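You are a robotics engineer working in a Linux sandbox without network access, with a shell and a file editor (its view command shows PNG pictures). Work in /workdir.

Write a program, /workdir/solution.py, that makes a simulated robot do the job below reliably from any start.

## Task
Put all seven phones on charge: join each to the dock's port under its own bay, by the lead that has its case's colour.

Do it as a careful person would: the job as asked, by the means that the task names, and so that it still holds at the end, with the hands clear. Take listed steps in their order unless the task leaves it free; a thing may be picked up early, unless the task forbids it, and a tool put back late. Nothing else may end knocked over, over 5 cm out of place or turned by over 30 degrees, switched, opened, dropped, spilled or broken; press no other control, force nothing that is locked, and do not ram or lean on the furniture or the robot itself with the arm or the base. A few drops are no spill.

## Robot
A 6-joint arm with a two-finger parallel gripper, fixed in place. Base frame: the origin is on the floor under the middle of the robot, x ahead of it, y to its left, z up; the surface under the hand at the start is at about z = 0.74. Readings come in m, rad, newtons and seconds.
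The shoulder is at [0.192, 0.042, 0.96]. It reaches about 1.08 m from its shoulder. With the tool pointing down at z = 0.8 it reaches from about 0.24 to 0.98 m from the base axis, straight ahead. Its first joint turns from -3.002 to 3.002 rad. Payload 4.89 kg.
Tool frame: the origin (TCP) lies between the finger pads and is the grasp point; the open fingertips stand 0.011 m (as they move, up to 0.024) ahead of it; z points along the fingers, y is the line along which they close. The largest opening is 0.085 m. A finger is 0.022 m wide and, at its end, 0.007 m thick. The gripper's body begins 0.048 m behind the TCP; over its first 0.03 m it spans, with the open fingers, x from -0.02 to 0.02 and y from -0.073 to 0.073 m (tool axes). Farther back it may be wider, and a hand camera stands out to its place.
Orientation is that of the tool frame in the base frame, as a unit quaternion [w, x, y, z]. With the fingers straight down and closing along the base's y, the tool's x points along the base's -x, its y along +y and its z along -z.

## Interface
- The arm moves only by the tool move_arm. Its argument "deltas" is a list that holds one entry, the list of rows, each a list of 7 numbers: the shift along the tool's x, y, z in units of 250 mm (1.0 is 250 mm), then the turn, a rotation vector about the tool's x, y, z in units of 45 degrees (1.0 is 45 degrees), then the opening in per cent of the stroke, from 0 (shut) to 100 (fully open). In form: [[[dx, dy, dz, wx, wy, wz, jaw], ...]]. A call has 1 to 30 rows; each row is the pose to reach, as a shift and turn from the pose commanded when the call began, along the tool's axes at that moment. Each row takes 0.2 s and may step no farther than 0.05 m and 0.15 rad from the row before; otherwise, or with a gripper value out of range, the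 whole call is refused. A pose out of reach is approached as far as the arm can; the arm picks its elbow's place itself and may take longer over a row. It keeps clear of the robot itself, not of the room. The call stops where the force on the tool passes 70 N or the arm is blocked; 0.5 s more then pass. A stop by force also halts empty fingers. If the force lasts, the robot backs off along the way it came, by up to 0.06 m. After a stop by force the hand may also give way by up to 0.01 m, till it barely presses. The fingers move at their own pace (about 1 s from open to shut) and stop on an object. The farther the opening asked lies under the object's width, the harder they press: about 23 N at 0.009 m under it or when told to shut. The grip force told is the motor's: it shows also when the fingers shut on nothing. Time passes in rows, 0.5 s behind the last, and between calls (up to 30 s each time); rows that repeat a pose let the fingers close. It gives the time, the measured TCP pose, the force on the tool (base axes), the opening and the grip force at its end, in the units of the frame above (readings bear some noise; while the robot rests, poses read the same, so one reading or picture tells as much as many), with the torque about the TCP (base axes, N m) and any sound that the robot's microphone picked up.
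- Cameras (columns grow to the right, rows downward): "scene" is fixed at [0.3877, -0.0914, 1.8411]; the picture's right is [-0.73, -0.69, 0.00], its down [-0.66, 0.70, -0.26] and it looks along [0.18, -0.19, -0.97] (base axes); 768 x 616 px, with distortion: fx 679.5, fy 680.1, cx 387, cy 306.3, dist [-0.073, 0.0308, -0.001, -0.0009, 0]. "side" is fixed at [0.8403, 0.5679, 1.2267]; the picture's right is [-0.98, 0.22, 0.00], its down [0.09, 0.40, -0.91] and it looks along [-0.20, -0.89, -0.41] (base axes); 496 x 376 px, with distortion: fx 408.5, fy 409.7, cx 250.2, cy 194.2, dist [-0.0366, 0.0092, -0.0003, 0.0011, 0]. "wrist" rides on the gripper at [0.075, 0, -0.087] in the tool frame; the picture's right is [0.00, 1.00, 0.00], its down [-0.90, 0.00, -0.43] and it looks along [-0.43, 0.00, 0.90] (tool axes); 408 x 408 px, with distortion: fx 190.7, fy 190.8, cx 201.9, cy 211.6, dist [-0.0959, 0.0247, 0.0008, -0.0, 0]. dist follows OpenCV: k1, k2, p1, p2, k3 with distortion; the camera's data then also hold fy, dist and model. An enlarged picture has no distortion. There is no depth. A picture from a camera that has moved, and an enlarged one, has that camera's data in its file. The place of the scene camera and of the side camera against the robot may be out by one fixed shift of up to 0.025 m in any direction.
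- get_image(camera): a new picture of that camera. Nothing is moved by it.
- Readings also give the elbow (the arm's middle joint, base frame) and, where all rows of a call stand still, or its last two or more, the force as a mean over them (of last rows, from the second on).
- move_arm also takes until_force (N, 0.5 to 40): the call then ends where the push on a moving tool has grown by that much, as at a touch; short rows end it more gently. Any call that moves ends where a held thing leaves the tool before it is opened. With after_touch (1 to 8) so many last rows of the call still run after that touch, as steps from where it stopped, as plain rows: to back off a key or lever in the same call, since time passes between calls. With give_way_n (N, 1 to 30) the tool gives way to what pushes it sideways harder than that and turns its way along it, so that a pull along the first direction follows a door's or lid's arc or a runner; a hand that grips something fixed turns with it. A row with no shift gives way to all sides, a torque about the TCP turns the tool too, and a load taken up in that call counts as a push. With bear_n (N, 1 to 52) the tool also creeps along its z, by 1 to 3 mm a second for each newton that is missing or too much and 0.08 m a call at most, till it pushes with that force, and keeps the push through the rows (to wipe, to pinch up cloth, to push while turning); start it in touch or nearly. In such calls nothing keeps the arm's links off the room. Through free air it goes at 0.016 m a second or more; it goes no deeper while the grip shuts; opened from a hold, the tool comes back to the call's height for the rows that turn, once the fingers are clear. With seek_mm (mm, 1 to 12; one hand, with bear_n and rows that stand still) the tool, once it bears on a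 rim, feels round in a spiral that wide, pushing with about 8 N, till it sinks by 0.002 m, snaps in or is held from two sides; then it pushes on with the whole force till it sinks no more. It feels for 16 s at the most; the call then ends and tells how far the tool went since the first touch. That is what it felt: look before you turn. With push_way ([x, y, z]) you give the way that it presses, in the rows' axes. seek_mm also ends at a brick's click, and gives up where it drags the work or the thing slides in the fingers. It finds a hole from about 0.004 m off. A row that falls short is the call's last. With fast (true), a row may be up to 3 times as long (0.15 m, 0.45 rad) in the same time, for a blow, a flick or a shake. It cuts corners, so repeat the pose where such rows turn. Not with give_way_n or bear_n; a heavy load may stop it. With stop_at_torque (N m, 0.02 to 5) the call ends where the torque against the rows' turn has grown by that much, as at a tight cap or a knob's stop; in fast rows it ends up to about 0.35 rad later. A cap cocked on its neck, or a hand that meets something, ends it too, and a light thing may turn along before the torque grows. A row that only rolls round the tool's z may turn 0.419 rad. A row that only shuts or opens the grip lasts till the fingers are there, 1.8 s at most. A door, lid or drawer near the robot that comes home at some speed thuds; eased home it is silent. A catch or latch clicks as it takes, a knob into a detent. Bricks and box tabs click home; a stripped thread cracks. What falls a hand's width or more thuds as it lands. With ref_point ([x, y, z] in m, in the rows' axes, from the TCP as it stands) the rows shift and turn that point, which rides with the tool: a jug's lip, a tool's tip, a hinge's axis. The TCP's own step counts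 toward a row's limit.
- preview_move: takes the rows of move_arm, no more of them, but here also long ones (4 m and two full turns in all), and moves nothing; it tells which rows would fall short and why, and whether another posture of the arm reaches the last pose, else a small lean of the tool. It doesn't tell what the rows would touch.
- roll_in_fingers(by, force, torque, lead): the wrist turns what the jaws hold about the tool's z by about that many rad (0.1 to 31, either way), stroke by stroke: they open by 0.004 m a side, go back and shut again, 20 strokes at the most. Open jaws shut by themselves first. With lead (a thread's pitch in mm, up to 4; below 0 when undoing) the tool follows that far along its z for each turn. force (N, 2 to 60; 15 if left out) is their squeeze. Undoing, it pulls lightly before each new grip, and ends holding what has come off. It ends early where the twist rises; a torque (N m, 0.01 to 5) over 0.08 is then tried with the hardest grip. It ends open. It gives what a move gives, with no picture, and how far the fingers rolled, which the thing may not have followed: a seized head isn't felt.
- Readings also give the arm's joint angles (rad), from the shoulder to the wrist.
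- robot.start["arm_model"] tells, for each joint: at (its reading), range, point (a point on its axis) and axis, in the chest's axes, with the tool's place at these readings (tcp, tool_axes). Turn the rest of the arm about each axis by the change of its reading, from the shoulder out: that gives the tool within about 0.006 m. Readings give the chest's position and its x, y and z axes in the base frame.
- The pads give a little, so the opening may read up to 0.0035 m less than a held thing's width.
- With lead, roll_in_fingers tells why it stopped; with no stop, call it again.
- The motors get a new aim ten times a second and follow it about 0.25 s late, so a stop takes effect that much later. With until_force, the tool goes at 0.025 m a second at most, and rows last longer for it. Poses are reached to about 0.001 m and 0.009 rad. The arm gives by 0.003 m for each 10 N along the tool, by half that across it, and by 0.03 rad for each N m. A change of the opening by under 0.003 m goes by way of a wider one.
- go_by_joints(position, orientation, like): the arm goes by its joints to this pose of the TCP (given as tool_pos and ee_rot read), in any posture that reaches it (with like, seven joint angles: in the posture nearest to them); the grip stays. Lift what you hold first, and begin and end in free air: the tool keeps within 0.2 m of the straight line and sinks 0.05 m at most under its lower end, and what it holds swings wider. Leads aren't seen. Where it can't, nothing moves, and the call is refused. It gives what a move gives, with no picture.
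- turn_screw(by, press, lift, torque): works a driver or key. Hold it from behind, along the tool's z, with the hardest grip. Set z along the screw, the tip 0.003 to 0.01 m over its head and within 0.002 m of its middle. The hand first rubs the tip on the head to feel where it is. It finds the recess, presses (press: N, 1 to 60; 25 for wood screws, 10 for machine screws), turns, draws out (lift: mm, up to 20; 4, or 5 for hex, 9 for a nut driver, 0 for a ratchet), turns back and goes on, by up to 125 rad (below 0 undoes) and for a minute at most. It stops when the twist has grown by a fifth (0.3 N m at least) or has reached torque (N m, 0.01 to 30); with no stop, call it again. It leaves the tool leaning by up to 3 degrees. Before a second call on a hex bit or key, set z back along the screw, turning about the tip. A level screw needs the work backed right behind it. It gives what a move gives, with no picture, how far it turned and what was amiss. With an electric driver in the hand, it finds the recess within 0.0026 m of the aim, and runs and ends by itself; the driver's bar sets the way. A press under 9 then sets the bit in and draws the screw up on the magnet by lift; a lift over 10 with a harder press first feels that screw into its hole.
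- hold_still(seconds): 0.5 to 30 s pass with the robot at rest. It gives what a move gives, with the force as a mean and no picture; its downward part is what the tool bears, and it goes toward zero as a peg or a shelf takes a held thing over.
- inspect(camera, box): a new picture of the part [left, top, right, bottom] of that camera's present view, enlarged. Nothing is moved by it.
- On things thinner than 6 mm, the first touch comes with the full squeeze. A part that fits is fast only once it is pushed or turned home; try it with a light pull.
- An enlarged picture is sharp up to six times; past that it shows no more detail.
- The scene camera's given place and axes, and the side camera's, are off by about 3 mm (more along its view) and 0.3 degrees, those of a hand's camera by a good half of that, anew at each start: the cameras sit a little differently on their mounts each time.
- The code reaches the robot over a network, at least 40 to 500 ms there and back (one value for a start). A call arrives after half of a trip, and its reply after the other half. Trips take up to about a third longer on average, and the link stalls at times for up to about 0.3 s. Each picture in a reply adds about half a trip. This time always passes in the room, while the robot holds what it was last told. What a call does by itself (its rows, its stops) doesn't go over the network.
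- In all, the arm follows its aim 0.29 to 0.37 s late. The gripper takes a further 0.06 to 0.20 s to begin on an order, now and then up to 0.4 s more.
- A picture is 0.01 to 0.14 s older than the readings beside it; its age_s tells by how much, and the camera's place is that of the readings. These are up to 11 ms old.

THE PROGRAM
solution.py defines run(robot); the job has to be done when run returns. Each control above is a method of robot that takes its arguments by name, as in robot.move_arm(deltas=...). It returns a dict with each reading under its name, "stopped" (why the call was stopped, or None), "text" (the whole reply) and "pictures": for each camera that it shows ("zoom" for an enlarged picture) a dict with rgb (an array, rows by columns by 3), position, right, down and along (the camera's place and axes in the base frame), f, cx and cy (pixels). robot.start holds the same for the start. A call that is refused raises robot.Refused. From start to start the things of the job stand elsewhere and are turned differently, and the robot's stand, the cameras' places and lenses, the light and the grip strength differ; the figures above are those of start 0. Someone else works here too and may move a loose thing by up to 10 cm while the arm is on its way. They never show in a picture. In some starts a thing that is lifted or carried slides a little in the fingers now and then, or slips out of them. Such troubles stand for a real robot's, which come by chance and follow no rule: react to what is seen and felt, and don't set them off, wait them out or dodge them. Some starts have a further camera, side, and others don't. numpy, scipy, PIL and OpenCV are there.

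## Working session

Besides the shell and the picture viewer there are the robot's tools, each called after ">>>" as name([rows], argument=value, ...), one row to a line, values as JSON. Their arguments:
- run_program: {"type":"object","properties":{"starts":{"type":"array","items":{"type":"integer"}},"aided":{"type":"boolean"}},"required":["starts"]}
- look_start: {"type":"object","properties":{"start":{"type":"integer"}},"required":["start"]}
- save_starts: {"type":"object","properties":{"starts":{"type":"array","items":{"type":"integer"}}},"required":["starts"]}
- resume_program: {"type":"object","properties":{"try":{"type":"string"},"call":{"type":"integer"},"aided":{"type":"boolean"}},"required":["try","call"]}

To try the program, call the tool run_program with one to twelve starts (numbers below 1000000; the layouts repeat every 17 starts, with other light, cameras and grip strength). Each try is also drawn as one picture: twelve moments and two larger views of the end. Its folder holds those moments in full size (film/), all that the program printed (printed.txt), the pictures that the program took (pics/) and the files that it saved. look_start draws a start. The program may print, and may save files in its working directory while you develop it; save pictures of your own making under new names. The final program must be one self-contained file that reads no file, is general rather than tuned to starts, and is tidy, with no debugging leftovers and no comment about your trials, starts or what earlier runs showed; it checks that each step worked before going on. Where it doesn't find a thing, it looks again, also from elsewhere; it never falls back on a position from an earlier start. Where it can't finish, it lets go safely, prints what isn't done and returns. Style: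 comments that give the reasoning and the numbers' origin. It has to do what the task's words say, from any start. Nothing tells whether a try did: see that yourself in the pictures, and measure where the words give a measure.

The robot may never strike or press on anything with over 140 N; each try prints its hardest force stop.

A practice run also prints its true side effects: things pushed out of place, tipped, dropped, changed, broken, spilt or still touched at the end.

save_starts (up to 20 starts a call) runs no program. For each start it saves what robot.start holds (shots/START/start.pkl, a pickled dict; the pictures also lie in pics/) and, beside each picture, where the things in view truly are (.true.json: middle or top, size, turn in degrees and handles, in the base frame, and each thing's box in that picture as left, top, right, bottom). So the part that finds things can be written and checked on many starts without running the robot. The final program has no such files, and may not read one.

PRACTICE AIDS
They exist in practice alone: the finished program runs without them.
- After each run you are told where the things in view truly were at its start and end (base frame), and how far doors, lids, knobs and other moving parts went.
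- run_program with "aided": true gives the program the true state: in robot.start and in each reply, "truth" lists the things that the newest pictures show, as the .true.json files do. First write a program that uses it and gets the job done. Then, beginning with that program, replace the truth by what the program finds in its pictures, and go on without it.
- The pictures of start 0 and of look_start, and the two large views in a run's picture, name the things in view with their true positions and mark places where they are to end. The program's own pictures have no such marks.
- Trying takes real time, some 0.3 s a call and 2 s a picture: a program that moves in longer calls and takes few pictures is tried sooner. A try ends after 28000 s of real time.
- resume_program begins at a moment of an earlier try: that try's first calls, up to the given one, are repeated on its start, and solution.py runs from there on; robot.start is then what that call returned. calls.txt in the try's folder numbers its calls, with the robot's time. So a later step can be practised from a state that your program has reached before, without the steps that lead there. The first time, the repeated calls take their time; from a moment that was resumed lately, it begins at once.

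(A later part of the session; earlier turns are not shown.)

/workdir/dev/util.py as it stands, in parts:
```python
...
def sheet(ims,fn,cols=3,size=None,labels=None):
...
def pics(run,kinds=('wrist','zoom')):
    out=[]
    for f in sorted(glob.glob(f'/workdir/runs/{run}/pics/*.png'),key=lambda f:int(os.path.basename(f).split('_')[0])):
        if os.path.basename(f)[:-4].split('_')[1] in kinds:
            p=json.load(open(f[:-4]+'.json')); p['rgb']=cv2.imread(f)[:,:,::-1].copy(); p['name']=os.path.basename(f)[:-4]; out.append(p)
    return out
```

```bash
cd /workdir; cat src/d_leads.py src/z_collect.py; cat dev/util.py dev/vis.py dev/t_leads.py; nproc; free -g
```

```text
# ---------------------------------------------------------------- leads on the table

class Kind:
    """A plug's sizes, measured in enlarged pictures; places are from the body's middle."""

    def __init__(self, name, length, width, height, metal, metal_width, metal_height):
        self.name, self.length, self.width, self.height = name, length, width, height
        self.metal, self.metal_width, self.metal_height = metal, metal_width, metal_height
        self.tip = length / 2 + metal


WIDE = Kind("wide", 0.0245, 0.016, 0.008, 0.008, 0.012, 0.0045)
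SMALL = Kind("small", 0.022, 0.012, 0.007, 0.006, 0.0083, 0.0025)
CABLE_RADIUS = 0.0018
SLEEVE = 0.010          # the tapering sleeve behind a plug's body
TABLE, HIDDEN = -1, -2  # labels in a map; a lead has the number of its bay


def table_colour(colours):
    """The bare table is the commonest colour on it; it gives the light's cast and strength."""
    colours = colours.reshape(-1, 3)
    for share in (60, 80):
        off = np.linalg.norm(colours - np.median(colours, 0), axis=1)
        colours = colours[off <= np.percentile(off, share)]
    return np.maximum(np.median(colours, 0), 1)


def chroma(ratio):
    """Hue and its strength as a complex number, from a colour divided by the table's."""
    return ratio @ np.exp(2j * np.pi / 3 * np.arange(3)).astype(np.complex64)


def case_colours(view, dock):
    """Each phone's case against the table's colour, read along the rim's front and sides."""
    table, seen = view.sample(dock.out(grid(span(-0.2, -0.04, 0.004), span(-0.3, 0.3, 0.004), 0)))
    table = table_colour(table[seen])
    inset = PHONE_HALF - PHONE_RIM / 2
    rim = np.vstack([grid([SOCKET_AT[0] + PHONE_RIM / 2], span(-0.025, 0.025, 0.001), DOCK_HEIGHT)[0],
                     grid(span(0.015, 0.05, 0.001), [-inset, inset], DOCK_HEIGHT).reshape(-1, 3)])
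    return np.array([np.median(view.sample(dock.out(rim[None] + bay_middle(bay)))[0][0], 0) / table
                     for bay in range(BAYS)])


def behind_dock(eye, points):
    """Which points the dock hides from an eye, all in the dock's frame."""
    low, high = np.array([-0.005, -DOCK_HALF - 0.003, -1]), np.array([DOCK_DEPTH, DOCK_HALF + 0.003, DOCK_HEIGHT + 0.002])
    way = eye - points + 1e-9
    a, b = (low - points) / way, (high - points) / way
    return np.maximum(np.minimum(a, b).max(-1), 0) < np.maximum(a, b).min(-1)


class Map:
    """The table from above in the dock's frame: which lead shows where, and how fully."""

    def __init__(self, low, high, step):
        self.low, self.step = np.array(low, float), step
        self.points = grid(span(low[0], high[0], step), span(low[1], high[1], step), 0.005)
        shape = self.points.shape[:2]
        self.label, self.cover = np.full(shape, HIDDEN), np.zeros(shape, np.float32)
        self.bright = np.zeros(shape, np.float32)
        self.slant = np.full(shape, np.inf)

    def forget(self):
        self.slant[:] = np.inf

    def add(self, view, dock, cases):
        """Take in a picture, wherever it looks down more steeply than those before it."""
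        eye = dock.into(view.camera.p)
        rgb, seen = view.sample(dock.out(self.points))
        seen &= ~behind_dock(eye, self.points)
        down = view.camera.into(dock.out(self.points))
        seen &= down[..., 1] < 0.13 * down[..., 2]       # lower down are the fingers
        if seen.sum() < 100:
            return
        ratio = rgb / table_colour(rgb[seen][::7])
        hue, case_hue = chroma(ratio), chroma(cases)
        # Shadows and the table's grain: the median over 6 cm, which no plug fills.
        coarse = max(1, int(0.004 / self.step))
        level = np.where(seen & (abs(hue) < 0.2), ratio.mean(-1), 1.0)[::coarse, ::coarse]
        level = cv2.medianBlur(np.clip(level * 100, 0, 255).astype(np.uint8), 15) / np.float32(100)
        level = np.maximum(cv2.resize(level, seen.shape[::-1]), 0.75)
        bright = ratio.mean(-1) / level
        # A coloured lead is known by its hue, which shade and blurred edges leave alone;
        # a case with no hue to speak of is known by being brighter than the table.
        plain = abs(case_hue) < 0.2 * cases.mean(-1)
        apart = abs(np.angle(hue[..., None] * case_hue.conj()))
        apart[..., plain] = np.pi
        label = apart.argmin(-1)
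        cover = abs(hue) / level / abs(case_hue)[label] * (apart.min(-1) < 0.6)
        for bay in np.flatnonzero(plain):
            pale = (bright - 1) / (cases[bay].mean() - 1) * (abs(hue) < 0.28 * ratio.mean(-1))
            label[pale > cover] = bay
            cover = np.maximum(cover, pale)
        label[cover < 0.4] = TABLE
        slant = np.linalg.norm((self.points - eye)[..., :2], axis=-1) / eye[2]
        new = seen & (slant < self.slant)
        self.label[new], self.cover[new], self.slant[new] = label[new], np.minimum(cover, 1)[new], slant[new]
        self.bright[new] = bright[new]

    def at(self, image, points, order=1, outside=0.0):
        index = (np.asarray(points)[..., :2] - self.low) / self.step
        return ndimage.map_coordinates(image, np.moveaxis(index, -1, 0), order=order, cval=outside)

    def evidence(self, bay):
        """1 where this lead shows, -1 on bare table, and about 0 where it may lie hidden."""
        own = np.where(self.label == bay, np.clip(4 * self.cover - 1.8, -0.2, 1), -0.3)
        return np.where(self.label == TABLE, -1.0, own).astype(np.float32)


class Plug:
    """A plug lying on the table; frame is at its body's middle, x toward the tip."""

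    def __init__(self, bay, kind, place, yaw, score):
        self.bay, self.kind, self.score = bay, kind, score
        self.frame = Frame.level([place[0], place[1], kind.height / 2], yaw)


def plug_pattern(kind, step):
    """Points round a plug and weights that sum to 1 where the evidence is as a plug would give."""
    x, y = [a.ravel() for a in np.meshgrid(span(-0.026, 0.018, step), span(-0.013, 0.013, step))]
    outside = np.maximum(abs(x) - kind.length / 2, abs(y) - kind.width / 2 - 0.0002)
    tail = x < -kind.length / 2
    # the metal mirrors whatever is near, so it counts for little either way
    metal = (x > 0) & (abs(y) < kind.metal_width / 2)
    weights = (0.4 * share(outside < 0) + 0.2 * share(tail & (abs(y) < CABLE_RADIUS))
               - 0.3 * share((outside > 0) & (outside < 0.004) & ~metal & ~(tail & (abs(y) < 0.003)))
               - 0.1 * share((outside > 0) & (outside < 0.006) & metal))
    used = weights != 0
    return np.stack([x, y], -1)[used], weights[used]


def share(mask):
    return mask / mask.sum()


def find_plugs(table, bay, kind, allowed=None):
    """The places where a plug of this kind and colour fits best, the best first."""
    evidence = blur(table.evidence(bay), 0.0005 / table.step)
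    solid = blur((table.label == bay).astype(np.float32), 0.004 / table.step) > 0.5
    if allowed is not None:
        solid &= allowed
    stride = max(1, round(0.002 / table.step))
    middles = table.points[::stride, ::stride][solid[::stride, ::stride]][:, :2]
    if not len(middles):
        return []

    def scores(pattern, places, yaw):
        points, weights = pattern
        return table.at(evidence, places[..., None, :] + points @ turn(yaw * UP)[:2, :2].T, outside=-0.3) @ weights

    rough, fine = plug_pattern(kind, 0.002), plug_pattern(kind, 0.0005)
    yaws = np.radians(np.arange(0, 360, 12))
    table_of_scores = np.array([scores(rough, middles, yaw) for yaw in yaws])
    plugs = []
    while len(plugs) < 3 and table_of_scores.max() > 0.3:
        a, k = np.unravel_index(table_of_scores.argmax(), table_of_scores.shape)
        first = np.r_[middles[k], yaws[a]]
        fit = minimize(lambda q: -scores(fine, q[:2], q[2]), first, method="Nelder-Mead", options=dict(
            initial_simplex=first + np.vstack([np.zeros(3), np.diag([0.001, 0.001, 0.08])]), xatol=1e-3, fatol=2e-4))
        plugs.append(Plug(bay, kind, fit.x[:2], fit.x[2], -fit.fun))
        table_of_scores[:, np.linalg.norm(middles - middles[k], axis=1) < 0.011] = -1
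    return sorted(plugs, key=lambda plug: -plug.score)


def trace_cable(table, bay, start, yaw, length, step=0.004):
    """Follow a lead from a point, across places where others hide it; points every step."""
    evidence = blur(table.evidence(bay), 0.0008 / table.step)
    bends = np.radians(span(-24, 24, 6))     # the tightest loops have a radius of 1 cm
    paths, yaws, sums = np.array(start[:2], float)[None, None], np.array([yaw]), np.zeros(1)
    best = (0.0, paths[0])
    for count in range(int(length / step)):
        new_yaws = (yaws[:, None] + bends).ravel()
        parent = np.repeat(np.arange(len(yaws)), len(bends))
        ends = paths[parent, -1] + step * np.stack([np.cos(new_yaws), np.sin(new_yaws)], -1)
        gain = table.at(evidence, ends, outside=-0.3) - 2.5 * np.tile(bends, len(yaws)) ** 2
        if count > 12:      # never back along the part already followed
            gain -= 0.9 * (np.linalg.norm(paths[parent, :-12] - ends[:, None], axis=-1).min(1) < 0.0025)
        new_sums = sums[parent] + gain
        order = np.argsort(-new_sums)
        # keep the best of each cluster of like endings, so that real alternatives survive
        cells = np.c_[np.round(ends[order] / 0.001), np.round(new_yaws[order] / 0.2)]
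        keep = order[np.sort(np.unique(cells, axis=0, return_index=True)[1])[:40]]
        paths = np.concatenate([paths[parent[keep]], ends[keep, None]], 1)
        yaws, sums = new_yaws[keep], new_sums[keep]
        if sums[0] > best[0]:
            best = (sums[0], paths[0])
        if sums[0] < best[0] - 6:
            break
    return best[1]


def run(robot):
    import time,pickle
    t0=time.time()
    arm=Arm(robot)
    sc,dock=find_dock(View(robot.start['pictures']['scene']),[.74,.725,.755]); dock.p[2]=.74
    print(sc,dock.p,np.degrees(dock.yaw))
    for k in range(2):
        arm.move((arm.viewpoint(dock.out([-0.10,0,0.38]),dock.yaw,0),0.22))
        v=arm.look()
        sc,dock=find_dock(v,[.74],around=dock if k else None,hidden_below=CLEAR_ROWS+10)
        print(sc,dock.p,np.degrees(dock.yaw),arm.pose.p-arm.aim.p)
    pickle.dump((dock.p,dock.yaw),open('dock.pkl','wb'))
    for y in (0.28,0,-0.28):
        p=arm.viewpoint(dock.out([-0.12,y*0.85,0.36]),dock.yaw,0)
        arm.move((p,0.22),opening=0.03)
        print('tile',dock.into((p*arm.camera_on_hand).p).round(3),(arm.pose.p-arm.aim.p).round(4),arm.reply['joint angles'])
        arm.look(dock.out([[-0.29,y-.16,0],[-0.29,y+.16,0],[0.03,y-.16,0],[0.03,y+.16,0]]))
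    arm.move(opening=0.085,rest=4)
    for y,yaw,tilt in [(-0.235,0.5,0.55),(-0.15,-0.5,0.15),(-0.015,0.0,0.8),(0.12,0.55,0.15),(0.205,-0.5,0.55)]:
        c=dock.out([0,y,0.04]); R=hand_axes(dock.yaw+yaw,tilt)
        sight=hand_axes(dock.yaw+yaw,tilt+0.42)[:,2]
        p=arm.viewpoint(c-0.22*sight,dock.yaw+yaw,tilt)
        arm.move((p,0.2))
        print('port',dock.into(p.p).round(3),(arm.pose.p-arm.aim.p).round(4),arm.reply['joint angles'])
        arm.look(dock.out([[0,y+a,b] for a in (-.085,.085) for b in (0.01,0.07)]))
    o=robot.preview_move(deltas=[[[-1.5,0,0,0,0,0,100]]]); print(o)
    arm.move((arm.viewpoint(dock.out([-0.10,0,0.38]),dock.yaw,0),0.22))
    print('real',time.time()-t0,time.strftime('%H:%M:%S'))
import numpy as np, cv2, pickle, json
def load_start(i): return pickle.load(open(f'/workdir/shots/{i}/start.pkl','rb'))
def axes(p): return np.array([p['right'],p['down'],p['along']],float)
def project(p,P):
    P=np.asarray(P,float); q=(P-np.array(p['position']))@axes(p).T
    x=q[...,0]/q[...,2]; y=q[...,1]/q[...,2]
    d=p.get('dist')
    if d is not None:
        k1,k2,p1,p2,k3=d; r2=x*x+y*y; s=1+k1*r2+k2*r2*r2+k3*r2**3
        x,y=x*s+2*p1*x*y+p2*(r2+2*x*x), y*s+p1*(r2+2*y*y)+2*p2*x*y
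    return np.stack([p['f']*x+p['cx'],p.get('fy',p['f'])*y+p['cy']],-1)
def ray(p,uv):
    uv=np.asarray(uv,float).reshape(-1,1,2)
    K=np.array([[p['f'],0,p['cx']],[0,p.get('fy',p['f']),p['cy']],[0,0,1]])
    d=p.get('dist'); d=np.zeros(5) if d is None else np.array(d,float)
    n=cv2.undistortPoints(uv,K,d).reshape(-1,2)
    return np.c_[n,np.ones(len(n))]@axes(p)
def onz(p,uv,z):
    r=ray(p,uv); c=np.array(p['position']); return c+r*((z-c[2])/r[:,2])[:,None]
def tri(obs):
    A=np.zeros((3,3));b=np.zeros(3)
    for p,uv in obs:
        r=ray(p,uv)[0]; r/=np.linalg.norm(r); M=np.eye(3)-np.outer(r,r); A+=M; b+=M@np.array(p['position'])
    return np.linalg.solve(A,b)
import glob,os
def pic(run,name):
    fs=glob.glob(f'/workdir/runs/{run}*/**/{name}.pkl',recursive=True)
    o=pickle.load(open(fs[0],'rb')); p=list(o['pictures'].values())[0]; p['o']=o; return p
def sheet(ims,fn,cols=3,size=None,labels=None):
    ims=[cv2.resize(i,size,interpolation=cv2.INTER_CUBIC) if size else i.copy() for i in ims]
    H=max(i.shape[0] for i in ims); W=max(i.shape[1] for i in ims)
    rows=-(-len(ims)//cols); S=np.zeros((rows*H,cols*W,3),np.uint8)
    for k,i in enumerate(ims):
        i=np.ascontiguousarray(i if i.ndim==3 else np.dstack([i]*3))
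        if labels: cv2.putText(i,str(labels[k]),(4,16),0,0.55,(255,255,0),1)
        S[k//cols*H:k//cols*H+i.shape[0],k%cols*W:k%cols*W+i.shape[1]]=i
    cv2.imwrite('/workdir/v/'+fn+'.png',S[:,:,::-1])
def pics(run,kinds=('wrist','zoom')):
    out=[]
    for f in sorted(glob.glob(f'/workdir/runs/{run}/pics/*.png'),key=lambda f:int(os.path.basename(f).split('_')[0])):
        if os.path.basename(f)[:-4].split('_')[1] in kinds:
            p=json.load(open(f[:-4]+'.json')); p['rgb']=cv2.imread(f)[:,:,::-1].copy(); p['name']=os.path.basename(f)[:-4]; out.append(p)
    return out
import sys,time; sys.path[:0]=['/workdir/dev']
from util import *
for f in 'a_base b_arm c_dock d_leads'.split(): exec(open(f'/workdir/src/{f}.py').read())
np.set_printoptions(precision=3,suppress=True,linewidth=200)
PAL=np.array([[0,170,0],[255,140,0],[150,60,220],[255,255,255],[230,0,0],[40,90,255],[240,220,0],[30,30,30],[110,110,110]],np.uint8)
def drawmap(m,plugs=(),lines=(),k=1.5):
    im=cv2.resize(PAL[m.label],None,fx=k,fy=k,interpolation=cv2.INTER_NEAREST)
    def px(P): return np.round((((np.asarray(P)[...,:2]-m.low)/m.step+.5)*k-.5)[...,::-1]*16).astype(np.int32)
    for p in plugs:
        L,W=p.kind.length/2,p.kind.width/2
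        cv2.polylines(im,[px(p.frame.out([[-L,-W,0],[L,-W,0],[p.kind.tip,0,0],[L,W,0],[-L,W,0]]))],True,(0,255,255),1,cv2.LINE_AA,4)
    for l in lines: cv2.polylines(im,[px(l)],False,(0,0,0),1,cv2.LINE_AA,4)
    return im[::-1,::-1].copy()
exec(open('/workdir/dev/vis.py').read())
ims=[]
NAMES='green orange purple white red blue yellow'.split()
for s in (8,11,6,9):
    P=pics(f'009_start{s}'); p,y=pickle.load(open(f'/workdir/runs/009_start{s}/dock.pkl','rb'))
    dock,mount,so=fit_dock([View(q) for q in P[-5:]],Frame.level(p,y))
    cases=case_colours(View(P[2],mount),dock); print(np.degrees(np.angle(chroma(cases))).round(),abs(chroma(cases)),cases.mean(1))
    t=time.time(); m=Map((-.34,-.5),(.06,.5),0.001)
    for q in P[3:6]: m.add(View(q,mount),dock,cases)
    t1=time.time()-t
    T={t['name']:t for t in json.load(open(f'/workdir/shots/{s}/pics/000_scene.true.json'))['things']}
    pl=[];ln=[]
    for b in range(7):
        for k in (WIDE,SMALL):
            c=find_plugs(m,b,k); pl+=c[:1]; tr=T.get(f'{NAMES[b]} {k.name} plug')
            e=None
            if tr: e=(c[0].frame.into(dock.into(tr['centre']))*1000-[k.metal*500,0,0]).round(1)[:2],round(np.degrees(wrap(c[0].frame.yaw+dock.yaw))-tr['yaw']-90,1)
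            print(s,NAMES[b],k.name,[round(x.score,2) for x in c],e)
        p=pl[-2]; ln.append(trace_cable(m,b,p.frame.out([-0.014,0,0]),p.frame.yaw+np.pi,0.36))
    print('time',t1,time.time()-t,[len(l)*4 for l in ln])
    ims.append(drawmap(m,pl,ln,1))
sheet(ims,'s',2)
2
               total        used        free      shared  buff/cache   available
Mem:               3           0           3           0           0           3
Swap:              0           0           0
```

View /workdir/start0/pics/000_scene.png

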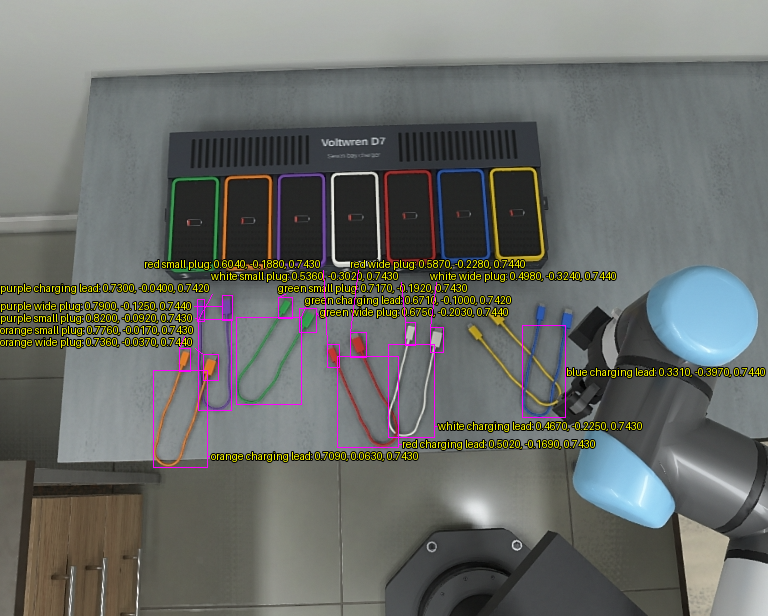

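```bash
cd /workdir; ls runs/007_start0 runs/007_start0/pics | head -120; ls runs/009_start8 runs/009_start8/pics; cat shots/0/pics/000_scene.true.json | head -60; cat dev/exlib.py
```

```text
runs/007_start0:
calls.txt
d0.pkl
d1.pkl
d2.pkl
d2s.pkl
d3.pkl
d4.pkl
d4s.pkl
film
film.png
pics
printed.txt
solution.py

runs/007_start0/pics:
000_scene.json
000_scene.png
000_side.json
000_side.png
000_wrist.json
000_wrist.png
014_zoom.json
014_zoom.png
016_zoom.json
016_zoom.png
087_zoom.json
087_zoom.png
088_zoom.json
088_zoom.png
090_zoom.json
090_zoom.png
093_wrist.json
093_wrist.png
094_zoom.json
094_zoom.png
runs/009_start8:
calls.txt
dock.pkl
film
film.png
pics
printed.txt
solution.py

runs/009_start8/pics:
000_scene.json
000_scene.png
000_side.json
000_side.png
000_wrist.json
000_wrist.png
003_wrist.json
003_wrist.png
005_wrist.json
005_wrist.png
008_zoom.json
008_zoom.png
010_zoom.json
010_zoom.png
013_zoom.json
013_zoom.png
016_zoom.json
016_zoom.png
019_zoom.json
019_zoom.png
021_zoom.json
021_zoom.png
024_zoom.json
024_zoom.png
026_zoom.json
026_zoom.png
{"time_s": 0.0, "things": [{"name": "green charging lead", "centre": [0.671, -0.1, 0.742], "corners": [[0.671, -0.035, 0.742], [0.641, -0.042, 0.742], [0.669, -0.18, 0.744], [0.712, -0.171, 0.743]], "top_z": 0.744, "box": [236, 317, 301, 404]}, {"name": "green wide plug", "centre": [0.675, -0.203, 0.744], "size": [0.016, 0.008, 0.033], "yaw": -166.0, "tilt": 90, "foot_top_z": [0.74, 0.748], "box": [299, 308, 316, 332]}, {"name": "green small plug", "centre": [0.717, -0.192, 0.743], "size": [0.012, 0.007, 0.028], "yaw": -166.0, "tilt": 90, "foot_top_z": [0.74, 0.747], "box": [278, 297, 292, 318]}, {"name": "orange charging lead", "centre": [0.709, 0.063, 0.743], "corners": [[0.692, 0.126, 0.742], [0.664, 0.114, 0.742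], [0.725, -0.016, 0.746], [0.766, 0.002, 0.743]], "top_z": 0.746, "box": [153, 370, 207, 467]}, {"name": "orange wide plug", "centre": [0.736, -0.037, 0.744], "size": [0.016, 0.008, 0.033], "yaw": -152.0, "tilt": 87, "foot_top_z": [0.74, 0.749], "box": [203, 354, 218, 380]}, {"name": "orange small plug", "centre": [0.776, -0.017, 0.743], "size": [0.012, 0.007, 0.028], "yaw": -152.0, "tilt": 90, "foot_top_z": [0.74, 0.747], "box": [179, 348, 190, 371]}, {"name": "purple charging lead", "centre": [0.73, -0.04, 0.742], "corners": [[0.804, -0.078, 0.743], [0.691, 0.013, 0.742], [0.67, -0.009, 0.742], [0.773, -0.109, 0.744]], "top_z": 0.744, "box": [198, 319, 231, 410]}, {"name": "purple wide plug", "centre": [0.79, -0.125, 0.744], "size": [0.016, 0.008, 0.033], "yaw": -132.0, "tilt": 90, "foot_top_z": [0.74, 0.748], "box": [222, 295, 232, 320]}, {"name": "purple small plug", "centre": [0.82, -0.092, 0.743], "size": [0.012, 0.007, 0.028], "yaw": -132.0, "tilt": 90, "foot_top_z": [0.74, 0.747], "box": [197, 299, 204, 321]}, {"name": "white charging lead", "centre": [0.467, -0.225, 0.743], "corners": [[0.449, -0.164, 0.743], [0.421, -0.182, 0.742], [0.486, -0.303, 0.744], [0.525, -0.283, 0.744]], "top_z": 0.746, "box": [388, 344, 434, 437]}, {"name": "white wide plug", "centre": [0.498, -0.324, 0.744], "size": [0.016, 0.008, 0.033], "yaw": -150.0, "tilt": 90, "foot_top_z": [0.74, 0.748], "box": [430, 327, 443, 352]}, {"name": "white small plug", "centre": [0.536, -0.302, 0.743], "size": [0.012, 0.007, 0.028], "yaw": -150.0, "tilt": 90, "foot_top_z": [0.74, 0.747], "box": [405, 322, 415, 345]}, {"name": "red charging lead", "centre": [0.502, -0.169, 0.743], "corners": [[0.584, -0.179, 0.743], [0.447, -0.132, 0.745], [0.439, -0.163, 0.746], [0.565, -0.219, 0.744]], "top_z": 0.747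, "box": [337, 356, 398, 447]}, {"name": "red wide plug", "centre": [0.587, -0.228, 0.744], "size": [0.016, 0.008, 0.033], "yaw": -113.0, "tilt": 90, "foot_top_z": [0.74, 0.748], "box": [350, 332, 366, 357]}, {"name": "red small plug", "centre": [0.604, -0.188, 0.743], "size": [0.012, 0.007, 0.028], "yaw": -113.0, "tilt": 90, "foot_top_z": [0.74, 0.747], "box": [327, 344, 339, 367]}, {"name": "blue charging lead", "centre": [0.331, -0.397, 0.744], "corners": [[0.317, -0.335, 0.745], [0.284, -0.351, 0.742], [0.348, -0.475, 0.744], [0.389, -0.457, 0.744]], "top_z": 0.747, "box": [522, 325, 565, 417]}]}import numpy as np, pickle, time
from scipy.spatial.transform import Rotation as Rot
def quatR(q): return Rot.from_quat([q[1],q[2],q[3],q[0]]).as_matrix()
def toolR(yaw,tilt=0.0):
    # tool -x along heading; tilt>0: the fingers lean ahead (body back)
    h=np.array([np.cos(yaw),np.sin(yaw),0]); up=np.array([0,0,1.])
    z=-up*np.cos(tilt)+h*np.sin(tilt); x=-h*np.cos(tilt)-up*np.sin(tilt)
    return np.c_[x,np.cross(z,x),z]
class Arm:
    def __init__(s,robot):
        s.r=robot; s.last=robot.start; s.p=np.array(robot.start['tool_pos'],float); s.R=quatR(robot.start['ee_rot']); s.jaw=100; s.n=0
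    def go(s,p=None,R=None,jaw=None,step=0.04,astep=0.13,hold=0,**kw):
        p=s.p if p is None else np.array(p,float); R=s.R if R is None else R
        if jaw is not None: s.jaw=jaw
        while True:
            d=s.R.T@(p-s.p); w=Rot.from_matrix(s.R.T@R).as_rotvec()
            n=max(1,int(np.ceil(max(np.linalg.norm(d)/step,np.linalg.norm(w)/astep))))
            m=min(n,30-hold)
            rows=[[*(d*k/n/0.25),*(w*k/n/(np.pi/4)),s.jaw] for k in range(1,m+1)]
            if m==n: rows+=[rows[-1]]*hold
            t=time.time()
            o=s.r.move_arm(deltas=[[[float(x) for x in r] for r in rows]],**kw); s.last=o
            s.p=s.p+s.R@d*m/n; s.R=s.R@Rot.from_rotvec(w*m/n).as_matrix()
            if VERB: print('move',round(time.time()-t,1),'t',o['clock'],'cmd',s.p.round(4),'err',((o['tool_pos']-s.p)*1000).round(1),'rerr',(Rot.from_matrix(quatR(o['ee_rot'])@s.R.T).as_rotvec()*1000).round(0),'F',o['ft_force'],'gap',o['finger_gap'],'grip',o['grasp_force'],'stop',o['stopped'],list(o.get('pictures',{})))
            if m==n or o['stopped']: return o
    def save(s,name,o):
        pickle.dump(o,open(name+'.pkl','wb'))
    def shot(s,name,cam='wrist',box=None):
        t=time.time()
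        o=s.r.get_image(camera=cam) if box is None else s.r.inspect(camera=cam,box=[int(b) for b in box])
        print('shot',name,round(time.time()-t,1),{k:v['rgb'].shape for k,v in o['pictures'].items()})
        s.save(name,o); return o
def proj(p,P):
    q=(np.asarray(P,float)-np.array(p['position']))@np.array([p['right'],p['down'],p['along']],float).T
    x=q[...,0]/q[...,2]; y=q[...,1]/q[...,2]
    d=p.get('dist')
    if d is not None:
        k1,k2,p1,p2,k3=d; r2=x*x+y*y; s=1+k1*r2+k2*r2*r2
        x,y=x*s,y*s
    return np.stack([p['f']*x+p['cx'],p.get('fy',p['f'])*y+p['cy']],-1)
def zoomat(a,name,cam,P,half):
    p=a.r.start['pictures'][cam]; u,v=proj(p,P); H,W=p['rgb'].shape[:2]; hv=half*H/W
    u=np.clip(u,half,W-half); v=np.clip(v,hv,H-hv)
    return a.shot(name,cam,[u-half,v-hv,u+half,v+hv])
def settle(a,p,R=None,tol=0.0002,n=4):
    p=np.array(p,float); o=a.go(p,R,hold=2)
    for k in range(n):
        e=p-np.array(o['tool_pos'])
        if np.abs(e).max()<=tol: break
        o=a.go(a.p+e,hold=2)
    return o
def grab(a,c,py,T,back=0.0075):
    up=np.array([0,0,1.])
    py=np.radians(py); h=np.array([np.cos(py),np.sin(py),0]); T=np.radians(T); R=toolR(py,T)
    g=np.array(c)-back*h-h*0.0238*np.sin(T); g[2]=0.772
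    a.go(g+0.03*up,R,jaw=30)
    a.go(g)
    o=a.go(g-0.014*up,step=0.002,until_force=3); a.p[2]=o['tool_pos'][2]
    a.go(a.p+0.0008*up)
    o=a.go(jaw=0,hold=4)
    return h,R,np.array(o['tool_pos'])
def extra(o): return [x for x in o['text'].split('\n') if x.split(':')[0] not in ('clock','tool_pos','ee_rot','ft_force','finger_gap','grasp_force','joint angles','elbow','chest position','chest axes',"joints allow a turn about the tool's z of")]
VERB=False
```

```bash
cd /workdir; cat > /tmp/a.py <<'E'
exec(open('/workdir/dev/vis.py').read())
P=pics('007_start0',('zoom','wrist'))
sheet([p['rgb'] for p in P],'s',4,labels=[p['name'] for p in P])
E
python3 /tmp/a.py; cat runs/007_start0/solution.py | sed -n '/^def run/,$p'; tail -30 runs/007_start0/printed.txt | cut -c1-260
```

```text
def run(robot):
    a=Arm(robot)
    yaw=-np.pi/4; n=np.array([np.cos(yaw),np.sin(yaw),0]); l=np.array([-n[1],n[0],0])
    up=np.array([0,0,1.])
    port4=np.array([0.6462,-0.3359,0.7645]); port=port4-0.0876*l
    a.go(port4-0.1*n+0.12*up,toolR(yaw,0),jaw=30)
    c=np.array([0.587,-0.228,0.744])
    h,R,p=grab(a,c,-23,5,back=0.009)
    rel=R.T@(c+0.0165*h-p); rel[1]=0; print('rel',rel)
    a.go(a.p+0.04*up,step=0.015)
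    R=toolR(yaw,np.radians(5)); tgt=port-R@rel
    a.go(tgt-0.03*n+0.02*up,R,step=0.025)
    def rep(o):
        d=np.array(o['tool_pos'])-tgt; F=np.array(o['ft_force'])
        return f"pos {np.round(np.array([d@n,d@l,d[2]])*1000,1)} F {np.round([F@n,F@l,F[2]],1)} {o['stopped'] and o['stopped'][:17]} {[x for x in extra(o) if not x.startswith(('stopped','moment'))]}"
    for i,(dl,dz) in enumerate([(0,0),(0,0),(0.7,0),(1.2,0),(1.7,0),(-.7,0),(-1.2,0),(-1.7,0),(0,.7),(0,1.2),(0,1.7),(0,-.7),(0,-1.2),(0,-1.7)]):
        t=tgt+dl*1e-3*l+dz*1e-3*up
        a.go(t-0.012*n,step=0.004)
        o=a.go(t-0.004*n,step=0.002,until_force=5); print((dl,dz),'before',rep(o))
        if i==0: a.shot('d0',box=[168,225,236,293])
        p0=a.p.copy()
        o=a.go(t+0.004*n,step=0.001,until_force=3); print('      after',rep(o))
        if o['stopped']: a.p=p0+n*((np.array(o['tool_pos'])-p0)@n)
        if i==0: a.shot('d1',box=[168,225,236,293])
    t=tgt
    a.go(t-0.012*n,step=0.004)
    o=a.go(t-0.004*n,step=0.002,until_force=5)
    for k in range(12):
        o=a.go(a.p+0.0015*n,hold=2); print(k,rep(o))
        if np.dot(o['ft_force'],n)<-22: break
    a.shot('d2',box=[168,225,236,293])
    zoomat(a,'d2s','side',port,42)
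    a.go(jaw=36,hold=4)
    a.shot('d3',box=[168,225,236,293])
    a.go(a.p-0.01*n+0.06*up)
    a.shot('d4'); zoomat(a,'d4s','side',port,42)
    a.go(a.p+0.15*up)
      after pos [-1.2 -1.6 -0.4] F [-1.3  0.8 -0.6] stopped in row 6: []
(0, 0.7) before pos [-4.  -0.   0.3] F [ 0.2 -0.1  0. ] None []
      after pos [ 0.7 -0.1 -0.4] F [ 0.5 -0.1  0. ] stopped in row 7: []
(0, 1.2) before pos [-5.2 -0.5  1.3] F [-0.8 -0.4 -0.1] None []
      after pos [ 0.7 -0.   0.5] F [ 1.  -0.  -1.4] stopped in row 8: []
(0, 1.7) before pos [-4.4 -0.1  2.1] F [ 0.1 -0.2 -1.4] None []
      after pos [ 1.1 -0.3  1.6] F [ 1.1 -0.5 -0.2] stopped in row 7: []
(0, -0.7) before pos [-5.5 -0.4 -1.3] F [-0.2  0.2  0.2] None []
      after pos [-1.  -0.3 -1.1] F [-0.1 -0.4 -0.1] stopped in row 8: []
(0, -1.2) before pos [-3.8 -0.1 -0.8] F [-0.4 -0.3 -0.4] None []
      after pos [-0.8 -0.4 -1.1] F [-0.7  0.1  0. ] stopped in row 5: []
(0, -1.7) before pos [-4.3 -1.1 -1.6] F [-0.5  1.1 -0.4] None []
      after pos [-1.  -0.  -1.8] F [-0.6  0.4 -1. ] stopped in row 6: []
0 pos [-3.1  0.1  1.2] F [-0.1  0.1 -0.6] None ['mean force: [0.01, 0.17, -0.11]']
1 pos [-1.2 -0.   1. ] F [-0.3  0.6  1.3] None ['mean force: [-0.32, 0.09, 1.09]']
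2 pos [-0.2  0.1  0.8] F [-1.9 -0.2  2.1] None ['mean force: [-1.37, 1.47, 2.3]']
3 pos [ 1.1 -0.   1.2] F [-2.8  1.   1.7] None ['mean force: [-2.37, 2.59, 1.24]']
4 pos [ 1.6 -0.1  1.3] F [-4.8  0.1  1.7] None ['mean force: [-3.73, 3.8, 1.52]']
5 pos [ 2.7 -0.1  1.2] F [-9.1 -0.3  1.9] None ['mean force: [-5.24, 5.23, 2.44]']
6 pos [ 3.5 -0.2  1.3] F [-10.9  -1.1   6.1] None ['mean force: [-7.27, 7.3, 4.81]']
7 pos [ 3.9 -0.2  1.3] F [-11.7   0.3   5.2] None ['mean force: [-8.36, 8.01, 5.61]']
8 pos [6.2 0.1 1. ] F [-9.  -1.1  4.6] None ['mean force: [-6.35, 6.74, 4.44]']
9 pos [7.8 0.1 1. ] F [-10.7  -1.5   4. ] None ['mean force: [-8.35, 5.94, 4.5]', 'heard: snap']
10 pos [ 8.  -0.1  1.1] F [-12.6  -1.1   4.2] None ['mean force: [-9.16, 8.23, 3.26]']
11 pos [ 8.1 -0.1  1.2] F [-18.5   0.2   4.4] None ['mean force: [-13.15, 12.6, 4.25]']
shot d2 1.3 {'zoom': (408, 408, 3)}
shot d2s 1.8 {'zoom': (375, 496, 3)}
shot d3 1.2 {'zoom': (408, 408, 3)}
shot d4 1.5 {'wrist': (408, 408, 3)}
shot d4s 1.0 {'zoom': (375, 496, 3)}
```

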